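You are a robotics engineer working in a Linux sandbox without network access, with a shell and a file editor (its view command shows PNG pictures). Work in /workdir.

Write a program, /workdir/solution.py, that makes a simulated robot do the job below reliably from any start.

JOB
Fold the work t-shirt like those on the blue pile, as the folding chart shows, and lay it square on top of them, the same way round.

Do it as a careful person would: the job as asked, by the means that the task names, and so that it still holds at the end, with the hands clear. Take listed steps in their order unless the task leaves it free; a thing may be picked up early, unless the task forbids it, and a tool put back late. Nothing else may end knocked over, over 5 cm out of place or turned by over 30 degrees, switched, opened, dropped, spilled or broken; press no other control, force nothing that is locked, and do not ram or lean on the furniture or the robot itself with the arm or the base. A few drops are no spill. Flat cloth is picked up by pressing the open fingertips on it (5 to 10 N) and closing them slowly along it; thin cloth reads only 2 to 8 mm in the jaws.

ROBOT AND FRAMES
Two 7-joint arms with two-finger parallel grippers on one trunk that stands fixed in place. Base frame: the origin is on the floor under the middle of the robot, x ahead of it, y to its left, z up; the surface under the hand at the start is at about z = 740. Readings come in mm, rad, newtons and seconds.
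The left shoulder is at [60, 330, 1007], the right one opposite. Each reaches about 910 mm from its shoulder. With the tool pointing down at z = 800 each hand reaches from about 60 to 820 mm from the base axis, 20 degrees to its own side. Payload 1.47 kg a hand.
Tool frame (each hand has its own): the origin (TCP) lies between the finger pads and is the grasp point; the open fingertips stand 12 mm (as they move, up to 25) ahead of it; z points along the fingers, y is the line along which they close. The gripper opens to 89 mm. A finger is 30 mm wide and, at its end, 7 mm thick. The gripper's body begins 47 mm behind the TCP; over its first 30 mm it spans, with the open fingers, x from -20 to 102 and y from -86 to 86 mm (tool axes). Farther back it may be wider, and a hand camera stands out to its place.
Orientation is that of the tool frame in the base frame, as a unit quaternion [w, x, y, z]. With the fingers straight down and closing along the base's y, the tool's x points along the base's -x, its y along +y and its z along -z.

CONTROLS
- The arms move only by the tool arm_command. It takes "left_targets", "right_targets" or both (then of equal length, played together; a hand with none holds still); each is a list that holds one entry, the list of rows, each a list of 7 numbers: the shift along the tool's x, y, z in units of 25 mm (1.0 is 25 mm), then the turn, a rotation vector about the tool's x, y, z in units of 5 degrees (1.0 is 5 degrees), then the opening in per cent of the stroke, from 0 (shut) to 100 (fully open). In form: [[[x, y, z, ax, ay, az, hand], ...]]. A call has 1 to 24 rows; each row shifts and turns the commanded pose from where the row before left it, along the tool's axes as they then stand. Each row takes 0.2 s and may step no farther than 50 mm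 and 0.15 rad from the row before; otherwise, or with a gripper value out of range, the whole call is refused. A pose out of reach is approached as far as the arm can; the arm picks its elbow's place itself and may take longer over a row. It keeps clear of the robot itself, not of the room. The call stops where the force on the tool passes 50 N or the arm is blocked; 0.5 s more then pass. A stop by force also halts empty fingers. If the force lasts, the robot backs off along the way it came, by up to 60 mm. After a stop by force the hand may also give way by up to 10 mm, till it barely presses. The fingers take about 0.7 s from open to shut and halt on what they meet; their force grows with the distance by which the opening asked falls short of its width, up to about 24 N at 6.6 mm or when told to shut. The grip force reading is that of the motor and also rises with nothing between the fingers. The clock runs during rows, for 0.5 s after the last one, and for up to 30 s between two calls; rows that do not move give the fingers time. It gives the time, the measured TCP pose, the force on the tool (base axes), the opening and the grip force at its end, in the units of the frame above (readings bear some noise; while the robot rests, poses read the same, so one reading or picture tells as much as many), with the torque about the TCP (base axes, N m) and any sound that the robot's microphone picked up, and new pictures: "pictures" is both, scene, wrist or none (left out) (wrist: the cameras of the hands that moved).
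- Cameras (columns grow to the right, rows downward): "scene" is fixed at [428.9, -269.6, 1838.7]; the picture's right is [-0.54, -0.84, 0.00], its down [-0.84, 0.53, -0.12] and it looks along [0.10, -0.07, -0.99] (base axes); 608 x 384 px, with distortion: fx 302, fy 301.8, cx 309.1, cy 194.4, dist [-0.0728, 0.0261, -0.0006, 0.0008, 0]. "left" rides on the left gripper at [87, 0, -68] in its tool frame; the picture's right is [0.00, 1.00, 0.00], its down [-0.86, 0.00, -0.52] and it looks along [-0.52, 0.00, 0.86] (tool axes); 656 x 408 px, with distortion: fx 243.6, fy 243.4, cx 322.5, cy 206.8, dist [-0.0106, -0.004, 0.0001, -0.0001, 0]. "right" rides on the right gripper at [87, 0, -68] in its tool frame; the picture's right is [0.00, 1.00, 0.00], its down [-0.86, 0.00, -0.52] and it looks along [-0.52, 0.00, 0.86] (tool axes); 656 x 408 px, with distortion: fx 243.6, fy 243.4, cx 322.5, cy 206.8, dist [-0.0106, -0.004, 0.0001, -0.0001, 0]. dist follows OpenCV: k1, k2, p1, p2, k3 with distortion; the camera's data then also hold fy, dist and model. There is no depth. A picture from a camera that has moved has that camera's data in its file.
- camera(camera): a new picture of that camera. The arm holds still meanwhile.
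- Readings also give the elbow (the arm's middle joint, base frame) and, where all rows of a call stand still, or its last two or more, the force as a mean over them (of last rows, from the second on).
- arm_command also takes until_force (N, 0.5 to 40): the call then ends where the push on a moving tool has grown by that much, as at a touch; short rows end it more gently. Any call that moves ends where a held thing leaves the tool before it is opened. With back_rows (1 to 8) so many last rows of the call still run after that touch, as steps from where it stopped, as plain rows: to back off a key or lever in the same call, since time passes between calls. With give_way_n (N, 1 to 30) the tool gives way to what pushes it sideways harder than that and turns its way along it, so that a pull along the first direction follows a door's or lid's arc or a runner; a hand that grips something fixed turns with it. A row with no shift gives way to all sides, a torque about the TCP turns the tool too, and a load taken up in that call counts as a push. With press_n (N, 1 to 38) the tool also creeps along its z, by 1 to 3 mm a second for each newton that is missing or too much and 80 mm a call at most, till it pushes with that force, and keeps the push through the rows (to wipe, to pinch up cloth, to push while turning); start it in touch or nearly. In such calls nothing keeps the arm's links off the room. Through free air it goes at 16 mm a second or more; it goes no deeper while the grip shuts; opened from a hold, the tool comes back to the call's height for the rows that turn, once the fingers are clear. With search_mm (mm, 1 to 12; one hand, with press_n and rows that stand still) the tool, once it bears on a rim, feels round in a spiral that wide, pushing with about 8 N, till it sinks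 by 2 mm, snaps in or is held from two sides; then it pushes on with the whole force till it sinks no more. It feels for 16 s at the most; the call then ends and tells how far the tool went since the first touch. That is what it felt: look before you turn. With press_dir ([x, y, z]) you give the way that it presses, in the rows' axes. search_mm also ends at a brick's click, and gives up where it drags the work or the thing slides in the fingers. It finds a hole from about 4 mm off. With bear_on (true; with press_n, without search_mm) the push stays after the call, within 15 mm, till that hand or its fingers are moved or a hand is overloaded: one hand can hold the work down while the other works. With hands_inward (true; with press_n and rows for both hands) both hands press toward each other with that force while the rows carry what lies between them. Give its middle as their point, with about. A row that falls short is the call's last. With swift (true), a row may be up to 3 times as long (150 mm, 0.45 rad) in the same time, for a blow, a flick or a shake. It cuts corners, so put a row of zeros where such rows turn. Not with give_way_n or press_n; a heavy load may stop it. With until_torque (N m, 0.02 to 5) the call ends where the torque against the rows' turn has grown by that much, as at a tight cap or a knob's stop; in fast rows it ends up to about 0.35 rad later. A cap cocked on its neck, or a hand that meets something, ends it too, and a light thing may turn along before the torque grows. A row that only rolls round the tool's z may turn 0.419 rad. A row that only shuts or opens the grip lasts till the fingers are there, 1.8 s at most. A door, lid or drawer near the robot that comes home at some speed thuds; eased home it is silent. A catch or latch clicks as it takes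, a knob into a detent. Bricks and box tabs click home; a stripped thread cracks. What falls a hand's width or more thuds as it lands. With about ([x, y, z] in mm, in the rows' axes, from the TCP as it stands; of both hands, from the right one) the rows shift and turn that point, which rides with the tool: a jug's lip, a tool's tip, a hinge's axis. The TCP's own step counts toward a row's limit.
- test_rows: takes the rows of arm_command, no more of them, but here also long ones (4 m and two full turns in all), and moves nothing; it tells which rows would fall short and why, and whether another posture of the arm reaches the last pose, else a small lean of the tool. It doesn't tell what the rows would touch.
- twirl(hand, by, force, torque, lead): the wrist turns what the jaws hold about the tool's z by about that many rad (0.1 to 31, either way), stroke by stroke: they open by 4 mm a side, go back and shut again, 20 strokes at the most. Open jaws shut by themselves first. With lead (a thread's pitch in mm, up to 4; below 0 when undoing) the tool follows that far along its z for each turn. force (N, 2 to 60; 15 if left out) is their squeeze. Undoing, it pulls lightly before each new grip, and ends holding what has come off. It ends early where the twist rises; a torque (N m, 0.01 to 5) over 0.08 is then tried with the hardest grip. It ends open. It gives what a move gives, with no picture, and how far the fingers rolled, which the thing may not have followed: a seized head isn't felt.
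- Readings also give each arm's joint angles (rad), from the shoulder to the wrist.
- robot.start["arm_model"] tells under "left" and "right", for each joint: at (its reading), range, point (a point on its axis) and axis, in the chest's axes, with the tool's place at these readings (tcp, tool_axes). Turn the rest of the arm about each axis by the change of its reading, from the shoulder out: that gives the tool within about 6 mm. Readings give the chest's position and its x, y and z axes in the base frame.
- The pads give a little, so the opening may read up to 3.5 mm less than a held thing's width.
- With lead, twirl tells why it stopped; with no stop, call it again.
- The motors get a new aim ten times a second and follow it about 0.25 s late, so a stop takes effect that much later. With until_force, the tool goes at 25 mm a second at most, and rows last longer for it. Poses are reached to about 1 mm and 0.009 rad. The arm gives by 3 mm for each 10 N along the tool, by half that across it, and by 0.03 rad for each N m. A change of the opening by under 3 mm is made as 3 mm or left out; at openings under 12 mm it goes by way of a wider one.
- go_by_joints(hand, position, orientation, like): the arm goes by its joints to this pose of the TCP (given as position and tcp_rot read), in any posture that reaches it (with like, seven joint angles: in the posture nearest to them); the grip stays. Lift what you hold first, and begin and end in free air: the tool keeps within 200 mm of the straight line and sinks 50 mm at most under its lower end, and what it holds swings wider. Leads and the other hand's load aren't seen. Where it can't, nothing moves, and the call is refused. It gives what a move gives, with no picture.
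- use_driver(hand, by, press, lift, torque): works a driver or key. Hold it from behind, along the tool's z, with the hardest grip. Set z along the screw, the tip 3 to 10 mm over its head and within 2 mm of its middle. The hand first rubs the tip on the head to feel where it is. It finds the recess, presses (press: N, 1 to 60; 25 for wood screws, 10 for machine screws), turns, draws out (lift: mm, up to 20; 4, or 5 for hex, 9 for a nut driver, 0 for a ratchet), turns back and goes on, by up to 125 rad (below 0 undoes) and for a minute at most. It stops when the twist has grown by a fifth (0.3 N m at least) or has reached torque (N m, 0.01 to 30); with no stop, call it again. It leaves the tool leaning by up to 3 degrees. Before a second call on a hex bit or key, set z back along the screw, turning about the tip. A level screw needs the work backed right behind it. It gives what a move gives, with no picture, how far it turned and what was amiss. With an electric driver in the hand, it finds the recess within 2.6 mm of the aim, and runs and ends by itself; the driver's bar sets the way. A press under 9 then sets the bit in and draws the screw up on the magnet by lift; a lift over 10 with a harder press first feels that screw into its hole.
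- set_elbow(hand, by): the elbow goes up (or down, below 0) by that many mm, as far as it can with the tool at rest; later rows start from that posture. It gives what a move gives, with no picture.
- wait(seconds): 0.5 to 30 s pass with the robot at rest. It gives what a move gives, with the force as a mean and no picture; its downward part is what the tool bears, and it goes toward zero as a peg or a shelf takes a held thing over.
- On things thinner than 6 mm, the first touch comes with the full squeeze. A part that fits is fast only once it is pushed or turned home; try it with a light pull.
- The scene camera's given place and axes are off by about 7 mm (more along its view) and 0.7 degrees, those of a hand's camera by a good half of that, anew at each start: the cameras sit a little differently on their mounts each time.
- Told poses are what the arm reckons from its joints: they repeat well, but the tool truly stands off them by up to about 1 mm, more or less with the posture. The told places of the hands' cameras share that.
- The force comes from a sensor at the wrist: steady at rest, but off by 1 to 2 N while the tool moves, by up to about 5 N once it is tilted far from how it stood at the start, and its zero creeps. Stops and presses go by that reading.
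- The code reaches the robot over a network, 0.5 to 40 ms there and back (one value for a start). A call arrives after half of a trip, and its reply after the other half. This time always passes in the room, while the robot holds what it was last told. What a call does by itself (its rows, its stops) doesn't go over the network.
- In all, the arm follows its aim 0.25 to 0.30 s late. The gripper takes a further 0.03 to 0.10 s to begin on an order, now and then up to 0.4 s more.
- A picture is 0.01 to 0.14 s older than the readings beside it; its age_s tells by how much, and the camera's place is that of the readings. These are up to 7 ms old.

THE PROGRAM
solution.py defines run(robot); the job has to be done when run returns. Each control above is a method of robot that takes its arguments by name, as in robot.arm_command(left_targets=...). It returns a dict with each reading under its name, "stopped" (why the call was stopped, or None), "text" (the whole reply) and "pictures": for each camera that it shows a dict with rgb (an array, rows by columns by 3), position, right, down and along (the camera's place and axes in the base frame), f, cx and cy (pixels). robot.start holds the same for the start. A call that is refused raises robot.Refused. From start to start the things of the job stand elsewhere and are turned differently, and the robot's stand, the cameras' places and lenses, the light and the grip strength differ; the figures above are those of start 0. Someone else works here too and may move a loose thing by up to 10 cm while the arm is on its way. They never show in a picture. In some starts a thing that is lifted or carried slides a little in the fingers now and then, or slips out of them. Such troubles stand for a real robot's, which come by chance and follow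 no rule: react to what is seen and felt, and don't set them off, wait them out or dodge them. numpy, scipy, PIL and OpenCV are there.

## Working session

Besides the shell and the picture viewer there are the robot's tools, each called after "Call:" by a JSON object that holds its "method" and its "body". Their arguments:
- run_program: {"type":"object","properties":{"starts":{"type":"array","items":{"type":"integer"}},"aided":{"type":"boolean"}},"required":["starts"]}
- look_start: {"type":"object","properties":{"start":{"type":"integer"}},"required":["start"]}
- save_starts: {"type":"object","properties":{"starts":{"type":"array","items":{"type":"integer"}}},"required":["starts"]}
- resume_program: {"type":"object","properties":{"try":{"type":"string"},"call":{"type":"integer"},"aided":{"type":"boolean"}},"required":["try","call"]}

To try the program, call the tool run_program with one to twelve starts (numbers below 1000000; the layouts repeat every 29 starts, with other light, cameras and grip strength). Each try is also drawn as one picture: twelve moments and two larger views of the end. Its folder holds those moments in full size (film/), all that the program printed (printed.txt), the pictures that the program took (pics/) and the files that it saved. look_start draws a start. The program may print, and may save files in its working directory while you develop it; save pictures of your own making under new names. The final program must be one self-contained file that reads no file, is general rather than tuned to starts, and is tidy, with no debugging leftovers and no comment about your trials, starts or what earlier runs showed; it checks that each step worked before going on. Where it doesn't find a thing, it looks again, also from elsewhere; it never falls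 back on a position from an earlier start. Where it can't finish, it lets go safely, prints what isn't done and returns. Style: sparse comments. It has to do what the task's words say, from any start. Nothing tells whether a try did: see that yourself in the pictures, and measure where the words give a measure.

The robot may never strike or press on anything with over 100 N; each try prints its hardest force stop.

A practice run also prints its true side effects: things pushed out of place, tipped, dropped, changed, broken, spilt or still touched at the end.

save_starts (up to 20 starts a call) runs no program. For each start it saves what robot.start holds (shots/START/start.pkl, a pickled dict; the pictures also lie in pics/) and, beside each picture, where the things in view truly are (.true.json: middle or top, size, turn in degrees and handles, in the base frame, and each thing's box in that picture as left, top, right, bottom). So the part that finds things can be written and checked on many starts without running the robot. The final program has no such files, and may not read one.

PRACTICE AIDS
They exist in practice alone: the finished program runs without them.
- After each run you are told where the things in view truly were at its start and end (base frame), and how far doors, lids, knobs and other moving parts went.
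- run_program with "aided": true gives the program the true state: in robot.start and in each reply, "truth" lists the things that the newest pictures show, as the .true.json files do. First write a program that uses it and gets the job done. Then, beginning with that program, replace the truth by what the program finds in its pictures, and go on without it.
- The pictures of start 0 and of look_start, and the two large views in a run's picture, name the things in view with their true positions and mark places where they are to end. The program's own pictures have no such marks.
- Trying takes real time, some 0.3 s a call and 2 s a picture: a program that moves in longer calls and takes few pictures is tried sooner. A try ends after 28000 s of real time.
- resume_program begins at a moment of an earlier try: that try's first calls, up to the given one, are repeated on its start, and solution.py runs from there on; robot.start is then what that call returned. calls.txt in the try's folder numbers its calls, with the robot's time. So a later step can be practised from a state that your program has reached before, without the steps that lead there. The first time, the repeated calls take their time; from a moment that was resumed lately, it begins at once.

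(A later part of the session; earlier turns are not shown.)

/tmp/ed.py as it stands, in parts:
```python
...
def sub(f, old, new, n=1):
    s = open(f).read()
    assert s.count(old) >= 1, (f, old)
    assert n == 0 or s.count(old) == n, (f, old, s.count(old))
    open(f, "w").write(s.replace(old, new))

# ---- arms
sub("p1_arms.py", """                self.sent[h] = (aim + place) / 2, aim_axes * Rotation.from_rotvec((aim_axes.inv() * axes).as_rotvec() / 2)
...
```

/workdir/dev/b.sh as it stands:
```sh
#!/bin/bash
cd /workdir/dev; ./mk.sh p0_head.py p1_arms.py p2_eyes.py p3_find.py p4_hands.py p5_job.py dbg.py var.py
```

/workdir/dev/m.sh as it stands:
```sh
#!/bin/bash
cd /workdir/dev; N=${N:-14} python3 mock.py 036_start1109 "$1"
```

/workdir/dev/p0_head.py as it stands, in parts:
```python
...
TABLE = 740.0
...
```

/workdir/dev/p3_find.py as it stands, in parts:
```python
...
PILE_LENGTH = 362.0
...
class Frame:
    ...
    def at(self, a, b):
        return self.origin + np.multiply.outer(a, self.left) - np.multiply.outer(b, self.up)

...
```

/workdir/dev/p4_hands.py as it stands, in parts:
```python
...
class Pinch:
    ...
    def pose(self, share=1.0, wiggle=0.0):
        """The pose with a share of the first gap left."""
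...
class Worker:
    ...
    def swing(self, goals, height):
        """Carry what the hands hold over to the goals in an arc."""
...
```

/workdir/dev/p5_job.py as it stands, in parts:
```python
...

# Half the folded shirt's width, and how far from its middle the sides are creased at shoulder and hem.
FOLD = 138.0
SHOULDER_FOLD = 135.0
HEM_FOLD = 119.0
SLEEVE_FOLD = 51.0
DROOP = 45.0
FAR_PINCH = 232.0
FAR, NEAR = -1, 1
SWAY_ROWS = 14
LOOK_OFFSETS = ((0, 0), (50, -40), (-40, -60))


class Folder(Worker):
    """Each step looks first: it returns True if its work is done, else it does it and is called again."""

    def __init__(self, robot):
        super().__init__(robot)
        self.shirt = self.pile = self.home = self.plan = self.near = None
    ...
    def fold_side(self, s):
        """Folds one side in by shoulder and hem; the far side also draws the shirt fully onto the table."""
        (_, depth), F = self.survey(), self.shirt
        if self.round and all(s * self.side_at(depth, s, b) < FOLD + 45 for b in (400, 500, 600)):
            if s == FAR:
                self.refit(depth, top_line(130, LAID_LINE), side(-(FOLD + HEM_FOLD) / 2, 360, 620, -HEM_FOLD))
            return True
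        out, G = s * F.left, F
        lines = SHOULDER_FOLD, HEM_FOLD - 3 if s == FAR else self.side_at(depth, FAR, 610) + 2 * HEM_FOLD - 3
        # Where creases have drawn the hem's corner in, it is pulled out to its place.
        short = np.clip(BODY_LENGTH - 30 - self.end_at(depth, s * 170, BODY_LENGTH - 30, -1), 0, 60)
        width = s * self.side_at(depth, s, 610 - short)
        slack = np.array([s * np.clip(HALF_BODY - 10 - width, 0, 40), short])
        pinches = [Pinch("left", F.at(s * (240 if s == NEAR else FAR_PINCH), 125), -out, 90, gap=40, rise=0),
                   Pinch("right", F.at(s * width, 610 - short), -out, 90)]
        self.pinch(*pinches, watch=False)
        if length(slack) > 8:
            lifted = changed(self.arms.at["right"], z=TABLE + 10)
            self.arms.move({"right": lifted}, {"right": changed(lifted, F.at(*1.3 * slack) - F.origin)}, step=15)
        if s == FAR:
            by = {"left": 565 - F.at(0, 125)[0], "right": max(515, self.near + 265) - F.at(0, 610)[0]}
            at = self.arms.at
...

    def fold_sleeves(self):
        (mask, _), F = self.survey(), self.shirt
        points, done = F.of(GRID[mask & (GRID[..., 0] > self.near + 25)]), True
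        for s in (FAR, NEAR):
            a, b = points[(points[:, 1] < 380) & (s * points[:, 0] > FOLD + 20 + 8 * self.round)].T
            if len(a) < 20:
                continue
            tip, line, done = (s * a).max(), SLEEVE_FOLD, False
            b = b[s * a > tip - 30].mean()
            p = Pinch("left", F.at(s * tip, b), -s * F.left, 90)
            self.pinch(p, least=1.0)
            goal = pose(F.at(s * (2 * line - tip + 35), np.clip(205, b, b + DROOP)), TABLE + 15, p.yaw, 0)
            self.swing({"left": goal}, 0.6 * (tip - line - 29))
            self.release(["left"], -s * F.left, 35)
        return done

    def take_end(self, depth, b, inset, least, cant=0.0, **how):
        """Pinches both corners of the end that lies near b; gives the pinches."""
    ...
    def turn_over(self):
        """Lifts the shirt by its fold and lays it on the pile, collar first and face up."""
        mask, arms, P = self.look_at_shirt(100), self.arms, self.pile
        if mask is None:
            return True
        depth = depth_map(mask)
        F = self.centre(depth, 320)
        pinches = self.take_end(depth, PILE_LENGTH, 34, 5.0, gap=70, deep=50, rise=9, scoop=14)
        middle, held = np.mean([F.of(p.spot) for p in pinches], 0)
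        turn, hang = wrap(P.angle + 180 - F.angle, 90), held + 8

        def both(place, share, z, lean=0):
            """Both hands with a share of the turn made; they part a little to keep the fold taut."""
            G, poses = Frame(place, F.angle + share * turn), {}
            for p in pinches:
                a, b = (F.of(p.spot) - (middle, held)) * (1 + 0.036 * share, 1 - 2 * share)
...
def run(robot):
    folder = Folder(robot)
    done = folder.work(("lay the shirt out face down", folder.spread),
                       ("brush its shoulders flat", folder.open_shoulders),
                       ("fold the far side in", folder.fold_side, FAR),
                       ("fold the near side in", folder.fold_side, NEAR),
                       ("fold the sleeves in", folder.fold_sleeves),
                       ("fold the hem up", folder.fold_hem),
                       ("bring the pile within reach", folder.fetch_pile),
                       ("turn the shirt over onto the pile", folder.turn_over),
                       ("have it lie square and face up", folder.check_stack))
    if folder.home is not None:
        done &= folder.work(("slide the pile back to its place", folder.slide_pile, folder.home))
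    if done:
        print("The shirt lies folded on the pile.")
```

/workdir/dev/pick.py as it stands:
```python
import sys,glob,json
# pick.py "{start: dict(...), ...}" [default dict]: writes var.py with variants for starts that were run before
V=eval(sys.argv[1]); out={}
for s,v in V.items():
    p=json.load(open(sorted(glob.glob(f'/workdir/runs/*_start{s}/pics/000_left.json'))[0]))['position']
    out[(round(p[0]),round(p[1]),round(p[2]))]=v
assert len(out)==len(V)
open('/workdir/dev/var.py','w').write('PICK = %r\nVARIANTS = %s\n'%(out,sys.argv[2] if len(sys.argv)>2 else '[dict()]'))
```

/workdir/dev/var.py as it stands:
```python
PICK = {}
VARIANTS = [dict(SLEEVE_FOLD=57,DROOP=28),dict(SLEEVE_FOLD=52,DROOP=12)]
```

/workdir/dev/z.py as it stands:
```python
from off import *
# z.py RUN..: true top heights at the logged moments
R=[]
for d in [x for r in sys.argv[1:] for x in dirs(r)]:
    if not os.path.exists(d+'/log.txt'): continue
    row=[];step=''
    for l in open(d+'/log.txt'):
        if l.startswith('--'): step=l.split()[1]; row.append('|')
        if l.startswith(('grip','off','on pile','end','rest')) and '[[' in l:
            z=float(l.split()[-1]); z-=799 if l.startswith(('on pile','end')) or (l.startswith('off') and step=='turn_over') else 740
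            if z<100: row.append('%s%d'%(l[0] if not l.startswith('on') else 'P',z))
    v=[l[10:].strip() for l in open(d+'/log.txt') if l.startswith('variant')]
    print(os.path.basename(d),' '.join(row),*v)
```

Call:
{"method": "run_program", "body": {"starts": [1200,1201,1202,1203,1204,1205,1207,1208,1209,1210,1211,1212], "aided": true}}

```text
start 1200: the program ran to its end; ended at 309 s after 100 calls; force stops 0; side effects: none; picture: runs/057_start1200/film.png
truly, at the start (base frame, mm): work t-shirt middle [479.0, 3.0, 751.0], its own corners (two of the hem, then the upper outer ends) [[621.0, 60.0, 766.0], [356.0, 80.0, 790.0], [673.0, -244.0, 741.0], [279.0, 259.0, 741.0]], the middle of its top edge [624.0, 135.0, 742.0], 47% lying open; folded work t-shirt middle [489.0, -524.0, 789.0], turned -95.0 degrees; folded work t-shirt middle [506.0, -530.0, 769.0], turned -94.0 degrees; folded work t-shirt middle [499.0, -528.0, 749.0], turned -97.0 degrees
truly, at the end (base frame, mm): work t-shirt middle [454.0, -520.0, 812.0], its own corners (two of the hem, then the upper outer ends) [[581.0, -465.0, 806.0], [577.0, -605.0, 803.0], [518.0, -506.0, 810.0], [551.0, -532.0, 817.0]], the middle of its top edge [645.0, -533.0, 800.0], 29% lying open; folded work t-shirt middle [473.0, -521.0, 789.0], turned -96.0 degrees; folded work t-shirt middle [489.0, -527.0, 769.0], turned -95.0 degrees
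The shirt lies folded on the pile.

start 1201: the program ran to its end; ended at 318 s after 102 calls; force stops 0; side effects: none; picture: runs/057_start1201/film.png
truly, at the start (base frame, mm): work t-shirt middle [479.0, 5.0, 751.0], its own corners (two of the hem, then the upper outer ends) [[632.0, 7.0, 766.0], [391.0, 121.0, 790.0], [571.0, -295.0, 741.0], [384.0, 316.0, 741.0]], the middle of its top edge [662.0, 76.0, 742.0], 47% lying open
truly, at the end (base frame, mm): work t-shirt middle [442.0, -534.0, 810.0], its own corners (two of the hem, then the upper outer ends) [[579.0, -467.0, 806.0], [585.0, -617.0, 809.0], [514.0, -511.0, 804.0], [533.0, -535.0, 813.0]], the middle of its top edge [621.0, -524.0, 800.0], 30% lying open; folded work t-shirt middle [459.0, -528.0, 789.0], turned -87.0 degrees; folded work t-shirt middle [474.0, -521.0, 769.0], turned -86.0 degrees
The shirt lies folded on the pile.

start 1202: the program ran to its end; ended at 288 s after 96 calls; force stops 0; side effects: none; picture: runs/057_start1202/film.png
truly, at the start (base frame, mm): work t-shirt middle [421.0, 86.0, 751.0], its own corners (two of the hem, then the upper outer ends) [[572.0, 112.0, 766.0], [316.0, 186.0, 790.0], [560.0, -196.0, 741.0], [278.0, 377.0, 741.0]], the middle of its top edge [590.0, 185.0, 742.0], 48% lying open; folded work t-shirt middle [417.0, -509.0, 789.0], turned -94.0 degrees; folded work t-shirt middle [435.0, -513.0, 769.0], turned -92.0 degrees; folded work t-shirt middle [428.0, -510.0, 749.0], turned -95.0 degrees
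truly, at the end (base frame, mm): work t-shirt middle [403.0, -498.0, 813.0], its own corners (two of the hem, then the upper outer ends) [[528.0, -436.0, 807.0], [521.0, -607.0, 803.0], [497.0, -513.0, 820.0], [512.0, -483.0, 821.0]], the middle of its top edge [589.0, -506.0, 802.0], 29% lying open; folded work t-shirt middle [422.0, -505.0, 789.0], turned -94.0 degrees; folded work t-shirt middle [440.0, -509.0, 769.0], turned -93.0 degrees
The shirt lies folded on the pile.

start 1203: the program ran to its end; ended at 328 s after 104 calls; force stops 0; side effects: none; picture: runs/057_start1203/film.png
truly, at the start (base frame, mm): work t-shirt middle [481.0, -60.0, 751.0], its own corners (two of the hem, then the upper outer ends) [[632.0, -34.0, 766.0], [377.0, 40.0, 790.0], [618.0, -342.0, 741.0], [339.0, 232.0, 741.0]], the middle of its top edge [651.0, 38.0, 742.0], 47% lying open; folded work t-shirt middle [542.0, -546.0, 789.0], turned -97.0 degrees; folded work t-shirt middle [558.0, -554.0, 769.0], turned -96.0 degrees
truly, at the end (base frame, mm): work t-shirt middle [509.0, -546.0, 812.0], its own corners (two of the hem, then the upper outer ends) [[645.0, -455.0, 803.0], [636.0, -616.0, 801.0], [589.0, -514.0, 804.0], [590.0, -572.0, 822.0]], the middle of its top edge [695.0, -562.0, 800.0], 29% lying open; folded work t-shirt middle [519.0, -542.0, 789.0], turned -99.0 degrees; folded work t-shirt middle [535.0, -551.0, 769.0], turned -97.0 degrees
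The shirt lies folded on the pile.

start 1204: the program ran to its end; ended at 311 s after 103 calls; force stops 0; side effects: none; picture: runs/057_start1204/film.png
truly, at the start (base frame, mm): work t-shirt middle [438.0, 26.0, 751.0], its own corners (two of the hem, then the upper outer ends) [[587.0, 60.0, 766.0], [328.0, 122.0, 790.0], [590.0, -248.0, 741.0], [281.0, 311.0, 741.0]], the middle of its top edge [602.0, 134.0, 742.0], 47% lying open; folded work t-shirt middle [422.0, -544.0, 789.0], turned -93.0 degrees; folded work t-shirt middle [439.0, -547.0, 769.0], turned -92.0 degrees; folded work t-shirt middle [432.0, -544.0, 749.0], turned -95.0 degrees
truly, at the end (base frame, mm): work t-shirt middle [407.0, -544.0, 812.0], its own corners (two of the hem, then the upper outer ends) [[546.0, -500.0, 804.0], [521.0, -619.0, 803.0], [496.0, -543.0, 816.0], [499.0, -548.0, 825.0]], the middle of its top edge [595.0, -551.0, 800.0], 30% lying open; folded work t-shirt middle [428.0, -540.0, 789.0], turned -94.0 degrees; folded work t-shirt middle [445.0, -544.0, 769.0], turned -93.0 degrees
The shirt lies folded on the pile.

start 1205: the program ran to its end; ended at 318 s after 100 calls; force stops 0; side effects: none; picture: runs/057_start1205/film.png
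truly, at the start (base frame, mm): work t-shirt middle [481.0, -22.0, 751.0], its own corners (two of the hem, then the upper outer ends) [[630.0, 11.0, 766.0], [372.0, 74.0, 790.0], [631.0, -298.0, 741.0], [326.0, 263.0, 741.0]], the middle of its top edge [646.0, 84.0, 742.0], 47% lying open; folded work t-shirt middle [453.0, -574.0, 789.0], turned -99.0 degrees; folded work t-shirt middle [469.0, -585.0, 769.0], turned -98.0 degrees
truly, at the end (base frame, mm): work t-shirt middle [417.0, -574.0, 814.0], its own corners (two of the hem, then the upper outer ends) [[536.0, -535.0, 805.0], [513.0, -659.0, 803.0], [519.0, -610.0, 817.0], [515.0, -592.0, 826.0]], the middle of its top edge [611.0, -605.0, 800.0], 30% lying open; folded work t-shirt middle [437.0, -571.0, 789.0], turned -101.0 degrees; folded work t-shirt middle [452.0, -578.0, 769.0], turned -99.0 degrees
The shirt lies folded on the pile.

start 1207: the program ran to its end; ended at 336 s after 101 calls; force stops 0; side effects: none; picture: runs/057_start1207/film.png
truly, at the start (base frame, mm): work t-shirt middle [474.0, -65.0, 751.0], its own corners (two of the hem, then the upper outer ends) [[620.0, -20.0, 766.0], [357.0, 21.0, 790.0], [647.0, -327.0, 741.0], [295.0, 206.0, 741.0]], the middle of its top edge [629.0, 55.0, 742.0], 47% lying open
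truly, at the end (base frame, mm): work t-shirt middle [444.0, -605.0, 813.0], its own corners (two of the hem, then the upper outer ends) [[569.0, -519.0, 806.0], [547.0, -698.0, 803.0], [541.0, -627.0, 811.0], [551.0, -598.0, 821.0]], the middle of its top edge [639.0, -615.0, 801.0], 30% lying open; folded work t-shirt middle [456.0, -609.0, 789.0], turned -97.0 degrees; folded work t-shirt middle [473.0, -615.0, 769.0], turned -96.0 degrees
The shirt lies folded on the pile.

start 1208: the program ran to its end; ended at 323 s after 102 calls; force stops 0; side effects: none; picture: runs/057_start1208/film.png
truly, at the start (base frame, mm): work t-shirt middle [530.0, -23.0, 751.0], its own corners (two of the hem, then the upper outer ends) [[678.0, 18.0, 766.0], [416.0, 68.0, 790.0], [694.0, -290.0, 741.0], [361.0, 255.0, 741.0]], the middle of its top edge [689.0, 92.0, 742.0], 47% lying open
truly, at the end (base frame, mm): work t-shirt middle [503.0, -596.0, 813.0], its own corners (two of the hem, then the upper outer ends) [[643.0, -517.0, 804.0], [609.0, -638.0, 806.0], [600.0, -575.0, 805.0], [591.0, -595.0, 825.0]], the middle of its top edge [687.0, -599.0, 800.0], 30% lying open; folded work t-shirt middle [518.0, -593.0, 789.0], turned -92.0 degrees; folded work t-shirt middle [534.0, -592.0, 769.0], turned -90.0 degrees
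The shirt lies folded on the pile.

start 1209: the program ran to its end; ended at 312 s after 98 calls; force stops 0; side effects: none; picture: runs/057_start1209/film.png
truly, at the start (base frame, mm): work t-shirt middle [453.0, -121.0, 751.0], its own corners (two of the hem, then the upper outer ends) [[603.0, -91.0, 766.0], [346.0, -23.0, 790.0], [598.0, -399.0, 741.0], [303.0, 167.0, 741.0]], the middle of its top edge [620.0, -18.0, 742.0], 47% lying open; folded work t-shirt middle [435.0, -609.0, 789.0], turned -88.0 degrees; folded work t-shirt middle [450.0, -605.0, 769.0], turned -87.0 degrees; folded work t-shirt middle [444.0, -603.0, 749.0], turned -90.0 degrees
truly, at the end (base frame, mm): work t-shirt middle [413.0, -608.0, 812.0], its own corners (two of the hem, then the upper outer ends) [[544.0, -508.0, 803.0], [521.0, -685.0, 805.0], [505.0, -614.0, 815.0], [505.0, -591.0, 823.0]], the middle of its top edge [605.0, -591.0, 800.0], 31% lying open; folded work t-shirt middle [431.0, -605.0, 789.0], turned -90.0 degrees; folded work t-shirt middle [447.0, -602.0, 769.0], turned -89.0 degrees
The shirt lies folded on the pile.

start 1210: the program ran to its end; ended at 329 s after 104 calls; force stops 0; side effects: none; picture: runs/057_start1210/film.png
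truly, at the start (base frame, mm): work t-shirt middle [460.0, -82.0, 751.0], its own corners (two of the hem, then the upper outer ends) [[612.0, -66.0, 766.0], [363.0, 25.0, 790.0], [579.0, -372.0, 741.0], [338.0, 219.0, 741.0]], the middle of its top edge [636.0, 5.0, 742.0], 47% lying open; folded work t-shirt middle [465.0, -642.0, 789.0], turned -96.0 degrees; folded work t-shirt middle [482.0, -650.0, 769.0], turned -95.0 degrees
truly, at the end (base frame, mm): work t-shirt middle [426.0, -639.0, 814.0], its own corners (two of the hem, then the upper outer ends) [[557.0, -544.0, 803.0], [523.0, -728.0, 803.0], [521.0, -673.0, 803.0], [511.0, -639.0, 811.0]], the middle of its top edge [623.0, -650.0, 800.0], 31% lying open; folded work t-shirt middle [444.0, -638.0, 789.0], turned -98.0 degrees; folded work t-shirt middle [460.0, -647.0, 769.0], turned -97.0 degrees
The shirt lies folded on the pile.

start 1211: the program ran to its end; ended at 311 s after 99 calls; force stops 0; side effects: none; picture: runs/057_start1211/film.png
truly, at the start (base frame, mm): work t-shirt middle [447.0, -110.0, 751.0], its own corners (two of the hem, then the upper outer ends) [[600.0, -95.0, 766.0], [351.0, -1.0, 790.0], [562.0, -402.0, 741.0], [329.0, 193.0, 741.0]], the middle of its top edge [624.0, -25.0, 742.0], 47% lying open; folded work t-shirt middle [448.0, -668.0, 789.0], turned -96.0 degrees; folded work t-shirt middle [464.0, -675.0, 769.0], turned -95.0 degrees; folded work t-shirt middle [458.0, -672.0, 749.0], turned -97.0 degrees
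truly, at the end (base frame, mm): work t-shirt middle [414.0, -676.0, 812.0], its own corners (two of the hem, then the upper outer ends) [[525.0, -618.0, 805.0], [513.0, -769.0, 808.0], [500.0, -685.0, 802.0], [500.0, -668.0, 817.0]], the middle of its top edge [610.0, -693.0, 801.0], 31% lying open; folded work t-shirt middle [431.0, -669.0, 789.0], turned -98.0 degrees; folded work t-shirt middle [447.0, -677.0, 769.0], turned -97.0 degrees
The shirt lies folded on the pile.

start 1212: the program ran to its end; ended at 328 s after 106 calls; force stops 0; side effects: none; picture: runs/057_start1212/film.png
truly, at the start (base frame, mm): work t-shirt middle [476.0, 64.0, 751.0], its own corners (two of the hem, then the upper outer ends) [[629.0, 57.0, 766.0], [396.0, 185.0, 790.0], [550.0, -241.0, 741.0], [400.0, 380.0, 741.0]], the middle of its top edge [663.0, 124.0, 742.0], 47% lying open
truly, at the end (base frame, mm): work t-shirt middle [413.0, -506.0, 812.0], its own corners (two of the hem, then the upper outer ends) [[553.0, -455.0, 803.0], [520.0, -574.0, 813.0], [506.0, -522.0, 811.0], [497.0, -537.0, 831.0]], the middle of its top edge [597.0, -542.0, 800.0], 30% lying open; folded work t-shirt middle [431.0, -507.0, 789.0], turned -100.0 degrees; folded work t-shirt middle [447.0, -515.0, 769.0], turned -99.0 degrees
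The shirt lies folded on the pile.
```

```bash
cd /workdir/dev; python3 z.py 057 | cut -c1-200; python3 tab.py 057; grep -l "LET GO" ../runs/057*/log.txt; python3 hm2.py 057;  python3 fin.py 057 "on pile"
```

```text
057_start1200 | g56 r36 | r61 r56 | g56 r49 | g49 r49 | g49 g33 r30 | g37 o46 r46 | | r46 g45 o37 r96 | P37 | e37 e37 {'SLEEVE_FOLD': 52, 'DROOP': 12}
057_start1201 | g56 r37 | r44 r34 | g34 r34 | g33 r36 | g36 g40 r33 | g39 o48 r48 | | r48 g47 o31 r90 | P31 | e31 e32 {'SLEEVE_FOLD': 57, 'DROOP': 28}
057_start1202 | g56 r33 | r35 | g35 r40 | g40 r40 | g40 g38 r40 | g40 o49 r49 | | r49 g51 o42 | P42 | e42 e42 {'SLEEVE_FOLD': 52, 'DROOP': 12}
057_start1203 | g56 r36 | r35 r27 | g26 r35 | g35 r35 | g35 g34 r43 | g42 o46 r46 | | r46 g46 o39 r98 | P39 | e39 e39 {'SLEEVE_FOLD': 57, 'DROOP': 28}
057_start1204 | g56 r33 | r58 r59 | g59 r41 | g41 r41 | g41 g35 r34 | g34 o45 r45 | | r45 g48 o38 r97 | P38 | e38 e38 {'SLEEVE_FOLD': 57, 'DROOP': 28}
057_start1205 | g56 r33 | r43 r45 | g38 r45 | g45 r45 | g45 g35 r36 | g37 o46 r46 | | r46 g45 o40 r99 | P40 | e40 e40 {'SLEEVE_FOLD': 57, 'DROOP': 28}
057_start1207 | g56 r32 | r54 r52 r34 | g34 r44 | g44 r44 | g44 g32 r31 | g35 o46 r46 | | r46 g48 o40 r99 | P40 | e40 e40 {'SLEEVE_FOLD': 52, 'DROOP': 12}
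057_start1208 | g56 r33 | r43 r31 | g31 r36 | g36 r36 | g37 g34 r34 | g46 o45 r45 | | r45 g48 o38 r97 | P38 | e38 e38 {'SLEEVE_FOLD': 52, 'DROOP': 12}
057_start1209 | g56 r33 | r38 r33 | g33 r35 | g35 r44 | g44 g37 r33 | g39 o43 r43 | | r43 g47 o36 r95 | P36 | e36 e36 {'SLEEVE_FOLD': 57, 'DROOP': 28}
057_start1210 | g56 r36 | r43 r34 | g30 r46 | g46 r46 | g47 g36 r38 | g37 o45 r45 | | r45 g44 o41 | P41 | e41 e41 {'SLEEVE_FOLD': 57, 'DROOP': 28}
057_start1211 | g56 r35 | r43 r38 | g38 r35 | g35 r35 | g35 g35 r35 | g34 o42 r42 | | r42 g46 o39 r98 | P39 | e39 e39 {'SLEEVE_FOLD': 57, 'DROOP': 28}
057_start1212 | g56 r41 | r46 r49 r48 | g48 r31 | g31 r33 | g33 g31 r38 | g38 o46 r46 | | r46 g47 o39 r98 | P39 | e39 e39 {'SLEEVE_FOLD': 57, 'DROOP': 28}
1200 table w [262 266 253 238 238] neck -11 | packet [ 129 -130  132 -132  134 -133] end [366, 370, 361] neck -13 | hang  -5 | pile (near+) neck -13 sh [ 129. -130.] w 259
1201 table w [268 284 274 254 242] neck   7 | packet [ 134 -131  138 -138  139 -140] end [353, 360, 354] neck   2 | hang   5 | pile (near+) neck   1 sh [ 147. -156.] w 302
1202 table w [253 261 257 241 235] neck  -4 | packet [ 127 -123  129 -131  134 -131] end [358, 364, 355] neck  -5 | hang   5 | pile (near+) neck -10 sh [ 120. -125.] w 245
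1203 table w [255 262 259 248 228] neck  -1 | packet [ 128 -128  128 -125  137 -133] end [360, 364, 354] neck  -6 | hang  -5 | pile (near+) neck  -9 sh [ 139. -140.] w 278
1204 table w [262 274 263 249 237] neck  -2 | packet [ 130 -128  134 -140  134 -141] end [345, 354, 348] neck  -5 | hang  -7 | pile (near+) neck  -7 sh [ 152. -139.] w 290
1205 table w [258 270 267 254 234] neck   1 | packet [ 128 -127  133 -134  138 -135] end [361, 370, 360] neck  -2 | hang   0 | pile (near+) neck   2 sh [ 131. -124.] w 254
1207 table w [262 268 270 259 240] neck  -2 | packet [ 132 -130  132 -130  144 -138] end [360, 369, 359] neck  -8 | hang  -7 | pile (near+) neck -19 sh [ 111. -147.] w 258
1208 table w [270 264 259 249 229] neck   0 | packet [ 131 -134  131 -129  132 -134] end [357, 368, 363] neck   0 | hang   2 | pile (near+) neck   0 sh [ 146. -145.] w 291
1209 table w [264 278 269 248 236] neck  -5 | packet [ 131 -132  136 -138  137 -141] end [359, 364, 354] neck -11 | hang -14 | pile (near+) neck -16 sh [ 145. -135.] w 280
1210 table w [264 278 260 244 236] neck -17 | packet [ 131 -129  135 -138  142 -141] end [367, 372, 360] neck -22 | hang  -8 | pile (near+) neck -18 sh [ 140. -138.] w 278
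1211 table w [254 269 270 254 242] neck  -3 | packet [ 125 -127  136 -132  138 -139] end [372, 378, 367] neck  -7 | hang  -7 | pile (near+) neck  -7 sh [ 146. -129.] w 274
1212 table w [264 269 264 250 236] neck   2 | packet [ 132 -129  131 -136  135 -134] end [366, 378, 371] neck   1 | hang  -1 | pile (near+) neck   5 sh [ 146. -134.] w 279
057_start1200 base 218 good 0.98 q 0.51 [ 5. 19. 26. 34. 38.] true top 37.0
057_start1201 base 221 good 0.98 q 0.57 [13. 19. 22. 25. 28.] true top 31.0
057_start1202 base 215 good 0.97 q 0.58 [13. 19. 24. 38. 41.] true top 42.0
057_start1203 base 219 good 0.99 q 0.64 [11. 19. 24. 35. 38.] true top 39.0
057_start1204 base 215 good 0.96 q 0.44 [ 7. 20. 25. 33. 44.] true top 38.0
057_start1205 base 222 good 0.88 q 0.35 [12. 23. 28. 39. 45.] true top 40.0
057_start1207 base 221 good 1.00 q 0.50 [ 8. 17. 22. 35. 37.] true top 40.0
057_start1208 base 220 good 0.98 q 0.51 [10. 21. 25. 33. 36.] true top 38.0
057_start1209 base 215 good 0.99 q 0.54 [ 9. 17. 23. 32. 33.] true top 36.0
057_start1210 base 219 good 0.99 q 0.58 [ 8. 19. 26. 34. 38.] true top 41.0
057_start1211 base 223 good 0.98 q 0.53 [ 8. 18. 25. 35. 38.] true top 39.0
057_start1212 base 222 good 0.99 q 0.51 [10. 20. 25. 35. 38.] true top 39.0
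057_start1200 {'SLEEVE_FOLD': 52, 'DROOP': 12} corners [[-133, 17, 3], [137, 18, 1], [137, 353, 24], [-116, 358, 23]] neck [9. 5.] top 37.0
057_start1201 {'SLEEVE_FOLD': 57, 'DROOP': 28} corners [[-134, 359, 22], [-148, 30, 8], [155, 30, -1], [135, 353, 19]] neck [-2. 15.] top 31.0
057_start1202 {'SLEEVE_FOLD': 52, 'DROOP': 12} corners [[-128, 350, 21], [-120, 21, 5], [125, 14, 26], [131, 356, 6]] neck [10.  9.] top 42.0
057_start1203 {'SLEEVE_FOLD': 57, 'DROOP': 28} corners [[-139, 13, 0], [140, 20, -1], [130, 352, 17], [-134, 349, 23]] neck [10.  3.] top 39.0
057_start1204 {'SLEEVE_FOLD': 57, 'DROOP': 28} corners [[-156, 40, 8], [136, 26, 18], [128, 353, 10], [-119, 352, 25]] neck [5. 8.] top 38.0
057_start1205 {'SLEEVE_FOLD': 57, 'DROOP': 28} corners [[-128, 6, 7], [128, 21, 19], [134, 356, 23], [-135, 352, 17]] neck [3. 2.] top 40.0
057_start1207 {'SLEEVE_FOLD': 52, 'DROOP': 12} corners [[-134, 355, 22], [-110, 4, 7], [146, 21, 3], [132, 361, 18]] neck [20. -3.] top 40.0
057_start1208 {'SLEEVE_FOLD': 52, 'DROOP': 12} corners [[-128, 355, 17], [-147, 20, 3], [149, 28, 6], [135, 346, 20]] neck [-0.  8.] top 38.0
057_start1209 {'SLEEVE_FOLD': 57, 'DROOP': 28} corners [[-140, 353, 13], [-146, 30, 17], [132, 5, 6], [140, 356, 23]] neck [15.  2.] top 36.0
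057_start1210 {'SLEEVE_FOLD': 57, 'DROOP': 28} corners [[-140, 10, 4], [137, 11, 0], [135, 359, 7], [-119, 350, 13]] neck [18. -0.] top 41.0
057_start1211 {'SLEEVE_FOLD': 57, 'DROOP': 28} corners [[-146, 25, 15], [129, 1, 1], [135, 360, 13], [-136, 352, 21]] neck [ 8. -3.] top 39.0
057_start1212 {'SLEEVE_FOLD': 57, 'DROOP': 28} corners [[-146, 20, 2], [135, 19, -1], [132, 359, 19], [-126, 366, 18]] neck [-6.  9.] top 39.0
```

View /workdir/v/a.png

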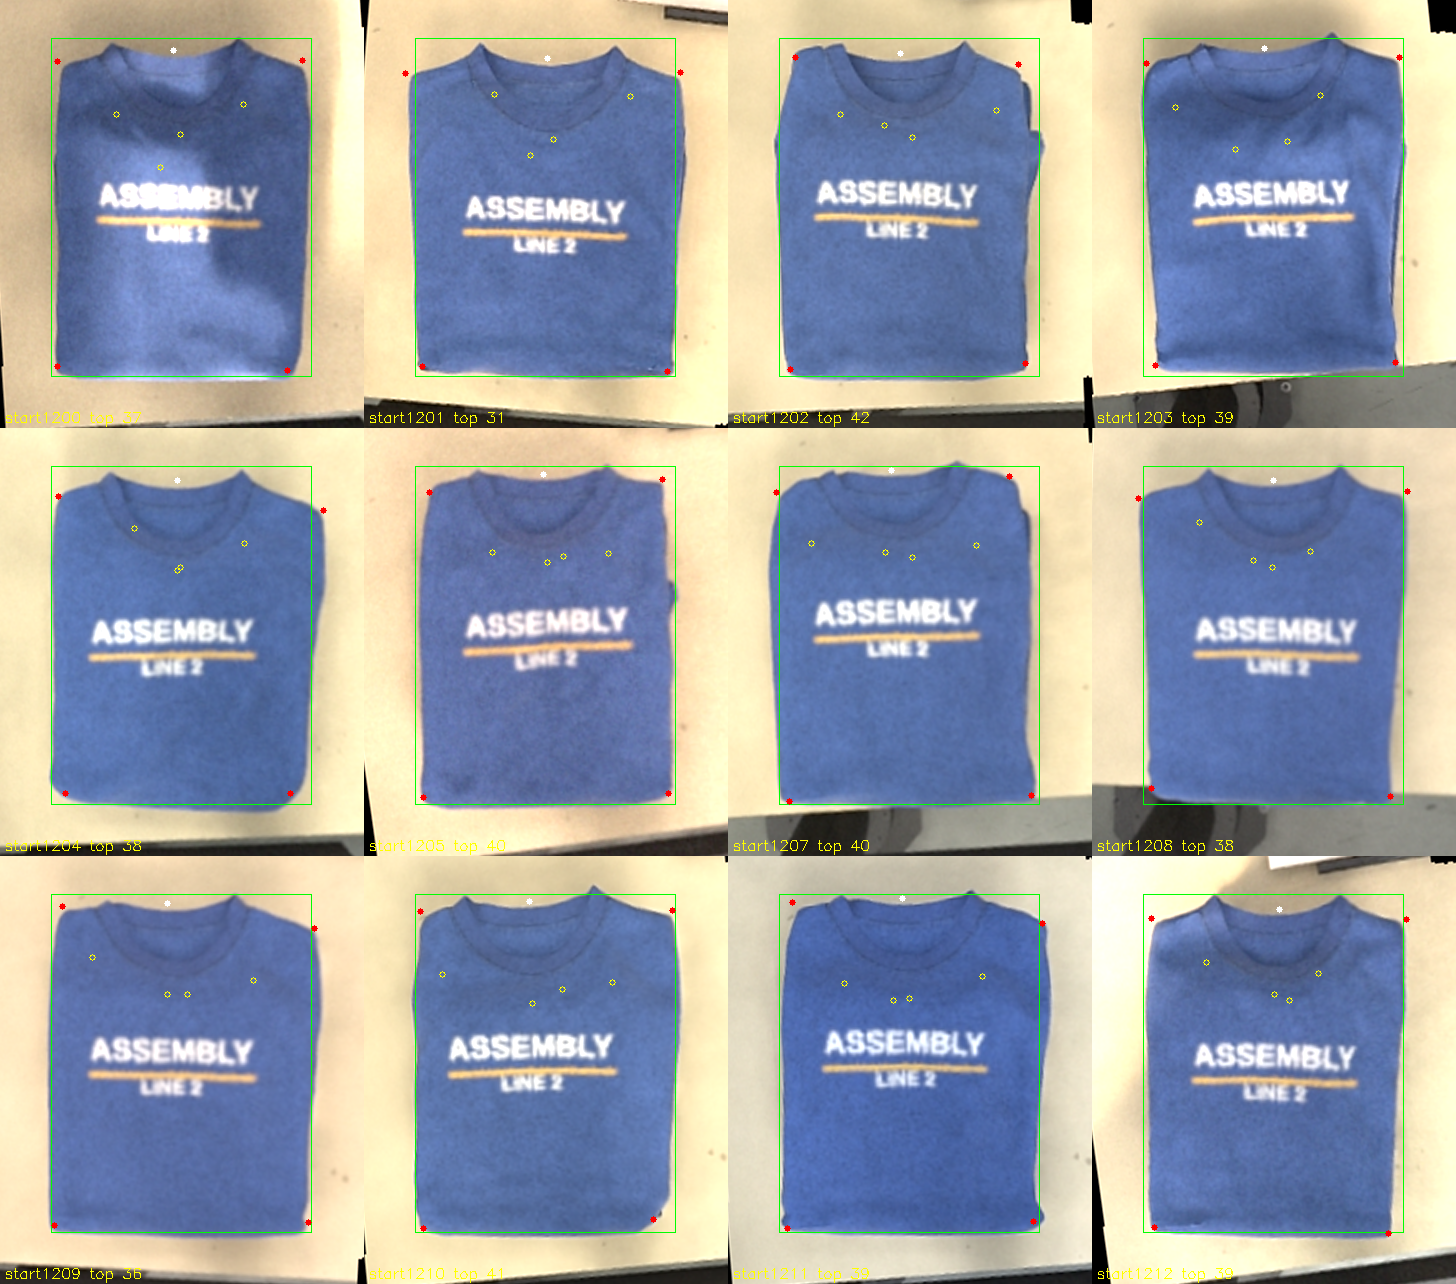

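```bash
cd /workdir/dev; cp p5_job.py old/p5_057.py; python3 - <<'E'
exec(open("/tmp/ed.py").read().split("# ---- arms")[0])
sub("p5_job.py", '''# Half the folded shirt's width, and how far from its middle the sides are creased at shoulder and hem.
FOLD = 138.0
SHOULDER_FOLD = 135.0
HEM_FOLD = 119.0
SLEEVE_FOLD = 51.0
DROOP = 45.0
FAR_PINCH = 232.0
FAR, NEAR = -1, 1
''','''FAR, NEAR = -1, 1
# Half the folded shirt's width, and how far from its middle the creases at shoulder, hem and sleeve lie.
FOLD = 138.0
SHOULDER_FOLD = {FAR: 139.0, NEAR: 132.0}
HEM_FOLD = 119.0
SLEEVE_FOLD = 56.0
SHOULDER_PINCH = {FAR: 232.0, NEAR: 240.0}
INSET = 34
EARLY = False
''')
sub("p5_job.py", "lines = SHOULDER_FOLD, HEM", "lines = SHOULDER_FOLD[s], HEM")
sub("p5_job.py", "F.at(s * (240 if s == NEAR else FAR_PINCH), 125)", "F.at(s * SHOULDER_PINCH[s], 125)")
sub("p5_job.py", '''    def fold_sleeves(self):
''','''    def fold_sleeves(self, *sides):
''')
sub("p5_job.py", '''        for s in (FAR, NEAR):
            a, b = points''','''        for s in sides:
            a, b = points''')
sub("p5_job.py", '''            tip, line, done = (s * a).max(), SLEEVE_FOLD, False
''','''            tip, done = (s * a).max(), False
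''')
sub("p5_job.py", '''            goal = pose(F.at(s * (2 * line - tip + 35), np.clip(205, b, b + DROOP)), TABLE + 15, p.yaw, 0)
            self.swing({"left": goal}, 0.6 * (tip - line - 29))
''','''            goal = F.at(s * (2 * SLEEVE_FOLD - tip + 35), np.clip(205, b, b + 26))
            self.swing({"left": pose(goal, TABLE + 15, p.yaw, 0)}, 0.6 * (tip - SLEEVE_FOLD - 29))
''')
sub("p5_job.py", "self.take_end(depth, PILE_LENGTH, 34,", "self.take_end(depth, PILE_LENGTH, INSET,")
sub("p5_job.py", '''                       ("fold the near side in", folder.fold_side, NEAR),
                       ("fold the sleeves in", folder.fold_sleeves),''','''                       *[("fold the far sleeve in", folder.fold_sleeves, FAR)] * EARLY,
                       ("fold the near side in", folder.fold_side, NEAR),
                       ("fold the sleeves in", folder.fold_sleeves, FAR, NEAR),''')
E
python3 pick.py "{s:dict(EARLY=i%2==0,INSET=34 if i%4==0 else 50) for i,s in enumerate([1200,1202,1201,1203,1204,1205,1207,1208,1209,1210,1211,1212])}"; cat var.py; ./b.sh;  N=80 ./m.sh "['000','005','006','009','020','028','034','046','055','056','064','070','076','080','084','086','087','096','097','101','112','113','116','123','125']" 2>&1 | tail -5
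```

```text
PICK = {(350, 151, 1130): {'EARLY': True, 'INSET': 34}, (326, 209, 1160): {'EARLY': False, 'INSET': 50}, (370, 219, 1073): {'EARLY': True, 'INSET': 50}, (368, 89, 1083): {'EARLY': False, 'INSET': 50}, (400, 223, 1072): {'EARLY': True, 'INSET': 34}, (366, 97, 1082): {'EARLY': False, 'INSET': 50}, (362, 109, 1103): {'EARLY': True, 'INSET': 50}, (358, 130, 1092): {'EARLY': False, 'INSET': 50}, (365, 100, 1091): {'EARLY': True, 'INSET': 34}, (376, 24, 1124): {'EARLY': False, 'INSET': 50}, (302, 36, 1160): {'EARLY': True, 'INSET': 50}, (412, 311, 1074): {'EARLY': False, 'INSET': 50}}
VARIANTS = [dict()]
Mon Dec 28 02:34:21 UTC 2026

Trying again: the pile is not to be seen.
Trying again: the pile is not to be seen.
Stopped: the pile is not to be seen. Not done: slide the pile back to its place.
mock time 226
```

Call:
{"method": "run_program", "body": {"starts": [1200,1201,1202,1203,1204,1205,1207,1208,1209,1210,1211,1212], "aided": true}}

```text
start 1200: the program ran to its end; ended at 312 s after 99 calls; force stops 0; side effects: none; picture: runs/058_start1200/film.png
truly, at the start (base frame, mm): work t-shirt middle [479.0, 3.0, 751.0], its own corners (two of the hem, then the upper outer ends) [[621.0, 60.0, 766.0], [356.0, 80.0, 790.0], [673.0, -244.0, 741.0], [279.0, 259.0, 741.0]], the middle of its top edge [624.0, 135.0, 742.0], 47% lying open; folded work t-shirt middle [489.0, -524.0, 789.0], turned -95.0 degrees; folded work t-shirt middle [506.0, -530.0, 769.0], turned -94.0 degrees; folded work t-shirt middle [499.0, -528.0, 749.0], turned -97.0 degrees
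truly, at the end (base frame, mm): work t-shirt middle [454.0, -518.0, 812.0], its own corners (two of the hem, then the upper outer ends) [[589.0, -440.0, 800.0], [567.0, -642.0, 803.0], [542.0, -544.0, 809.0], [550.0, -512.0, 818.0]], the middle of its top edge [646.0, -518.0, 800.0], 31% lying open; folded work t-shirt middle [468.0, -520.0, 789.0], turned -97.0 degrees; folded work t-shirt middle [484.0, -527.0, 769.0], turned -96.0 degrees
The shirt lies folded on the pile.

start 1201: the program ran to its end; ended at 310 s after 101 calls; force stops 0; side effects: none; picture: runs/058_start1201/film.png
truly, at the start (base frame, mm): work t-shirt middle [479.0, 5.0, 751.0], its own corners (two of the hem, then the upper outer ends) [[632.0, 7.0, 766.0], [391.0, 121.0, 790.0], [571.0, -295.0, 741.0], [384.0, 316.0, 741.0]], the middle of its top edge [662.0, 76.0, 742.0], 47% lying open
truly, at the end (base frame, mm): work t-shirt middle [440.0, -528.0, 811.0], its own corners (two of the hem, then the upper outer ends) [[581.0, -453.0, 804.0], [582.0, -577.0, 806.0], [500.0, -511.0, 808.0], [521.0, -556.0, 830.0]], the middle of its top edge [623.0, -505.0, 800.0], 28% lying open; folded work t-shirt middle [455.0, -526.0, 789.0], turned -88.0 degrees; folded work t-shirt middle [471.0, -520.0, 769.0], turned -86.0 degrees
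The shirt lies folded on the pile.

start 1202: the program ran to its end; ended at 303 s after 97 calls; force stops 0; side effects: none; picture: runs/058_start1202/film.png
truly, at the start (base frame, mm): work t-shirt middle [421.0, 86.0, 751.0], its own corners (two of the hem, then the upper outer ends) [[572.0, 112.0, 766.0], [316.0, 186.0, 790.0], [560.0, -196.0, 741.0], [278.0, 377.0, 741.0]], the middle of its top edge [590.0, 185.0, 742.0], 48% lying open; folded work t-shirt middle [417.0, -509.0, 789.0], turned -94.0 degrees; folded work t-shirt middle [435.0, -513.0, 769.0], turned -92.0 degrees; folded work t-shirt middle [428.0, -510.0, 749.0], turned -95.0 degrees
truly, at the end (base frame, mm): work t-shirt middle [395.0, -505.0, 812.0], its own corners (two of the hem, then the upper outer ends) [[537.0, -458.0, 804.0], [510.0, -577.0, 804.0], [478.0, -525.0, 808.0], [480.0, -520.0, 828.0]], the middle of its top edge [584.0, -517.0, 800.0], 30% lying open; folded work t-shirt middle [412.0, -503.0, 789.0], turned -95.0 degrees; folded work t-shirt middle [429.0, -508.0, 769.0], turned -94.0 degrees
The shirt lies folded on the pile.

start 1203: the program ran to its end; ended at 314 s after 99 calls; force stops 0; side effects: none; picture: runs/058_start1203/film.png
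truly, at the start (base frame, mm): work t-shirt middle [481.0, -60.0, 751.0], its own corners (two of the hem, then the upper outer ends) [[632.0, -34.0, 766.0], [377.0, 40.0, 790.0], [618.0, -342.0, 741.0], [339.0, 232.0, 741.0]], the middle of its top edge [651.0, 38.0, 742.0], 47% lying open; folded work t-shirt middle [542.0, -546.0, 789.0], turned -97.0 degrees; folded work t-shirt middle [558.0, -554.0, 769.0], turned -96.0 degrees
truly, at the end (base frame, mm): work t-shirt middle [524.0, -552.0, 812.0], its own corners (two of the hem, then the upper outer ends) [[678.0, -489.0, 810.0], [662.0, -605.0, 812.0], [621.0, -537.0, 805.0], [591.0, -580.0, 824.0]], the middle of its top edge [708.0, -559.0, 800.0], 27% lying open; folded work t-shirt middle [532.0, -544.0, 789.0], turned -98.0 degrees; folded work t-shirt middle [549.0, -552.0, 769.0], turned -96.0 degrees
The shirt lies folded on the pile.

start 1204: the program ran to its end; ended at 321 s after 107 calls; force stops 0; side effects: none; picture: runs/058_start1204/film.png
truly, at the start (base frame, mm): work t-shirt middle [438.0, 26.0, 751.0], its own corners (two of the hem, then the upper outer ends) [[587.0, 60.0, 766.0], [328.0, 122.0, 790.0], [590.0, -248.0, 741.0], [281.0, 311.0, 741.0]], the middle of its top edge [602.0, 134.0, 742.0], 47% lying open; folded work t-shirt middle [422.0, -544.0, 789.0], turned -93.0 degrees; folded work t-shirt middle [439.0, -547.0, 769.0], turned -92.0 degrees; folded work t-shirt middle [432.0, -544.0, 749.0], turned -95.0 degrees
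truly, at the end (base frame, mm): work t-shirt middle [407.0, -544.0, 812.0], its own corners (two of the hem, then the upper outer ends) [[540.0, -498.0, 810.0], [537.0, -622.0, 805.0], [478.0, -547.0, 814.0], [486.0, -571.0, 824.0]], the middle of its top edge [593.0, -558.0, 800.0], 30% lying open; folded work t-shirt middle [428.0, -540.0, 789.0], turned -94.0 degrees; folded work t-shirt middle [445.0, -544.0, 769.0], turned -93.0 degrees
The shirt lies folded on the pile.

start 1205: the program ran to its end; ended at 342 s after 113 calls; force stops 0; side effects: none; picture: runs/058_start1205/film.png
truly, at the start (base frame, mm): work t-shirt middle [481.0, -22.0, 751.0], its own corners (two of the hem, then the upper outer ends) [[630.0, 11.0, 766.0], [372.0, 74.0, 790.0], [631.0, -298.0, 741.0], [326.0, 263.0, 741.0]], the middle of its top edge [646.0, 84.0, 742.0], 47% lying open; folded work t-shirt middle [453.0, -574.0, 789.0], turned -99.0 degrees; folded work t-shirt middle [469.0, -585.0, 769.0], turned -98.0 degrees
truly, at the end (base frame, mm): work t-shirt middle [426.0, -573.0, 812.0], its own corners (two of the hem, then the upper outer ends) [[565.0, -529.0, 804.0], [555.0, -641.0, 804.0], [499.0, -566.0, 805.0], [508.0, -614.0, 822.0]], the middle of its top edge [611.0, -611.0, 800.0], 29% lying open; folded work t-shirt middle [441.0, -570.0, 789.0], turned -100.0 degrees; folded work t-shirt middle [457.0, -578.0, 769.0], turned -99.0 degrees
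The shirt lies folded on the pile.

start 1207: the program ran to its end; ended at 343 s after 106 calls; force stops 0; side effects: none; picture: runs/058_start1207/film.png
truly, at the start (base frame, mm): work t-shirt middle [474.0, -65.0, 751.0], its own corners (two of the hem, then the upper outer ends) [[620.0, -20.0, 766.0], [357.0, 21.0, 790.0], [647.0, -327.0, 741.0], [295.0, 206.0, 741.0]], the middle of its top edge [629.0, 55.0, 742.0], 47% lying open
truly, at the end (base frame, mm): work t-shirt middle [451.0, -616.0, 809.0], its own corners (two of the hem, then the upper outer ends) [[605.0, -582.0, 806.0], [577.0, -766.0, 802.0], [526.0, -627.0, 805.0], [520.0, -648.0, 812.0]], the middle of its top edge [638.0, -607.0, 800.0], 30% lying open; folded work t-shirt middle [459.0, -610.0, 789.0], turned -97.0 degrees; folded work t-shirt middle [476.0, -617.0, 769.0], turned -96.0 degrees
The shirt lies folded on the pile.

start 1208: the program ran to its end; ended at 296 s after 92 calls; force stops 0; side effects: none; picture: runs/058_start1208/film.png
truly, at the start (base frame, mm): work t-shirt middle [530.0, -23.0, 751.0], its own corners (two of the hem, then the upper outer ends) [[678.0, 18.0, 766.0], [416.0, 68.0, 790.0], [694.0, -290.0, 741.0], [361.0, 255.0, 741.0]], the middle of its top edge [689.0, 92.0, 742.0], 47% lying open
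truly, at the end (base frame, mm): work t-shirt middle [512.0, -598.0, 813.0], its own corners (two of the hem, then the upper outer ends) [[652.0, -530.0, 804.0], [649.0, -646.0, 800.0], [578.0, -561.0, 818.0], [589.0, -608.0, 839.0]], the middle of its top edge [689.0, -584.0, 800.0], 27% lying open; folded work t-shirt middle [529.0, -594.0, 789.0], turned -91.0 degrees; folded work t-shirt middle [545.0, -594.0, 769.0], turned -90.0 degrees
The shirt lies folded on the pile.

start 1209: the program ran to its end; ended at 319 s after 100 calls; force stops 0; side effects: none; picture: runs/058_start1209/film.png
truly, at the start (base frame, mm): work t-shirt middle [453.0, -121.0, 751.0], its own corners (two of the hem, then the upper outer ends) [[603.0, -91.0, 766.0], [346.0, -23.0, 790.0], [598.0, -399.0, 741.0], [303.0, 167.0, 741.0]], the middle of its top edge [620.0, -18.0, 742.0], 47% lying open; folded work t-shirt middle [435.0, -609.0, 789.0], turned -88.0 degrees; folded work t-shirt middle [450.0, -605.0, 769.0], turned -87.0 degrees; folded work t-shirt middle [444.0, -603.0, 749.0], turned -90.0 degrees
truly, at the end (base frame, mm): work t-shirt middle [423.0, -607.0, 813.0], its own corners (two of the hem, then the upper outer ends) [[568.0, -539.0, 803.0], [559.0, -665.0, 806.0], [513.0, -619.0, 813.0], [513.0, -577.0, 827.0]], the middle of its top edge [608.0, -605.0, 800.0], 28% lying open; folded work t-shirt middle [445.0, -603.0, 789.0], turned -90.0 degrees; folded work t-shirt middle [460.0, -601.0, 769.0], turned -89.0 degrees
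The shirt lies folded on the pile.

start 1210: the program ran to its end; ended at 316 s after 100 calls; force stops 0; side effects: none; picture: runs/058_start1210/film.png
truly, at the start (base frame, mm): work t-shirt middle [460.0, -82.0, 751.0], its own corners (two of the hem, then the upper outer ends) [[612.0, -66.0, 766.0], [363.0, 25.0, 790.0], [579.0, -372.0, 741.0], [338.0, 219.0, 741.0]], the middle of its top edge [636.0, 5.0, 742.0], 47% lying open; folded work t-shirt middle [465.0, -642.0, 789.0], turned -96.0 degrees; folded work t-shirt middle [482.0, -650.0, 769.0], turned -95.0 degrees
truly, at the end (base frame, mm): work t-shirt middle [434.0, -641.0, 814.0], its own corners (two of the hem, then the upper outer ends) [[568.0, -583.0, 806.0], [554.0, -723.0, 804.0], [500.0, -659.0, 806.0], [505.0, -667.0, 813.0]], the middle of its top edge [624.0, -667.0, 801.0], 29% lying open; folded work t-shirt middle [449.0, -638.0, 789.0], turned -98.0 degrees; folded work t-shirt middle [465.0, -647.0, 769.0], turned -97.0 degrees
The shirt lies folded on the pile.

start 1211: the program ran to its end; ended at 324 s after 103 calls; force stops 0; side effects: none; picture: runs/058_start1211/film.png
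truly, at the start (base frame, mm): work t-shirt middle [447.0, -110.0, 751.0], its own corners (two of the hem, then the upper outer ends) [[600.0, -95.0, 766.0], [351.0, -1.0, 790.0], [562.0, -402.0, 741.0], [329.0, 193.0, 741.0]], the middle of its top edge [624.0, -25.0, 742.0], 47% lying open; folded work t-shirt middle [448.0, -668.0, 789.0], turned -96.0 degrees; folded work t-shirt middle [464.0, -675.0, 769.0], turned -95.0 degrees; folded work t-shirt middle [458.0, -672.0, 749.0], turned -97.0 degrees
truly, at the end (base frame, mm): work t-shirt middle [422.0, -676.0, 813.0], its own corners (two of the hem, then the upper outer ends) [[574.0, -625.0, 803.0], [531.0, -737.0, 801.0], [501.0, -701.0, 808.0], [507.0, -697.0, 827.0]], the middle of its top edge [612.0, -692.0, 800.0], 29% lying open; folded work t-shirt middle [441.0, -668.0, 789.0], turned -98.0 degrees; folded work t-shirt middle [457.0, -676.0, 769.0], turned -96.0 degrees
The shirt lies folded on the pile.

start 1212: the program ran to its end; ended at 311 s after 103 calls; force stops 0; side effects: none; picture: runs/058_start1212/film.png
truly, at the start (base frame, mm): work t-shirt middle [476.0, 64.0, 751.0], its own corners (two of the hem, then the upper outer ends) [[629.0, 57.0, 766.0], [396.0, 185.0, 790.0], [550.0, -241.0, 741.0], [400.0, 380.0, 741.0]], the middle of its top edge [663.0, 124.0, 742.0], 47% lying open
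truly, at the end (base frame, mm): work t-shirt middle [413.0, -510.0, 813.0], its own corners (two of the hem, then the upper outer ends) [[541.0, -477.0, 804.0], [521.0, -601.0, 804.0], [502.0, -530.0, 821.0], [497.0, -540.0, 834.0]], the middle of its top edge [595.0, -542.0, 801.0], 29% lying open; folded work t-shirt middle [440.0, -509.0, 789.0], turned -101.0 degrees; folded work t-shirt middle [456.0, -517.0, 769.0], turned -99.0 degrees
The shirt lies folded on the pile.
```

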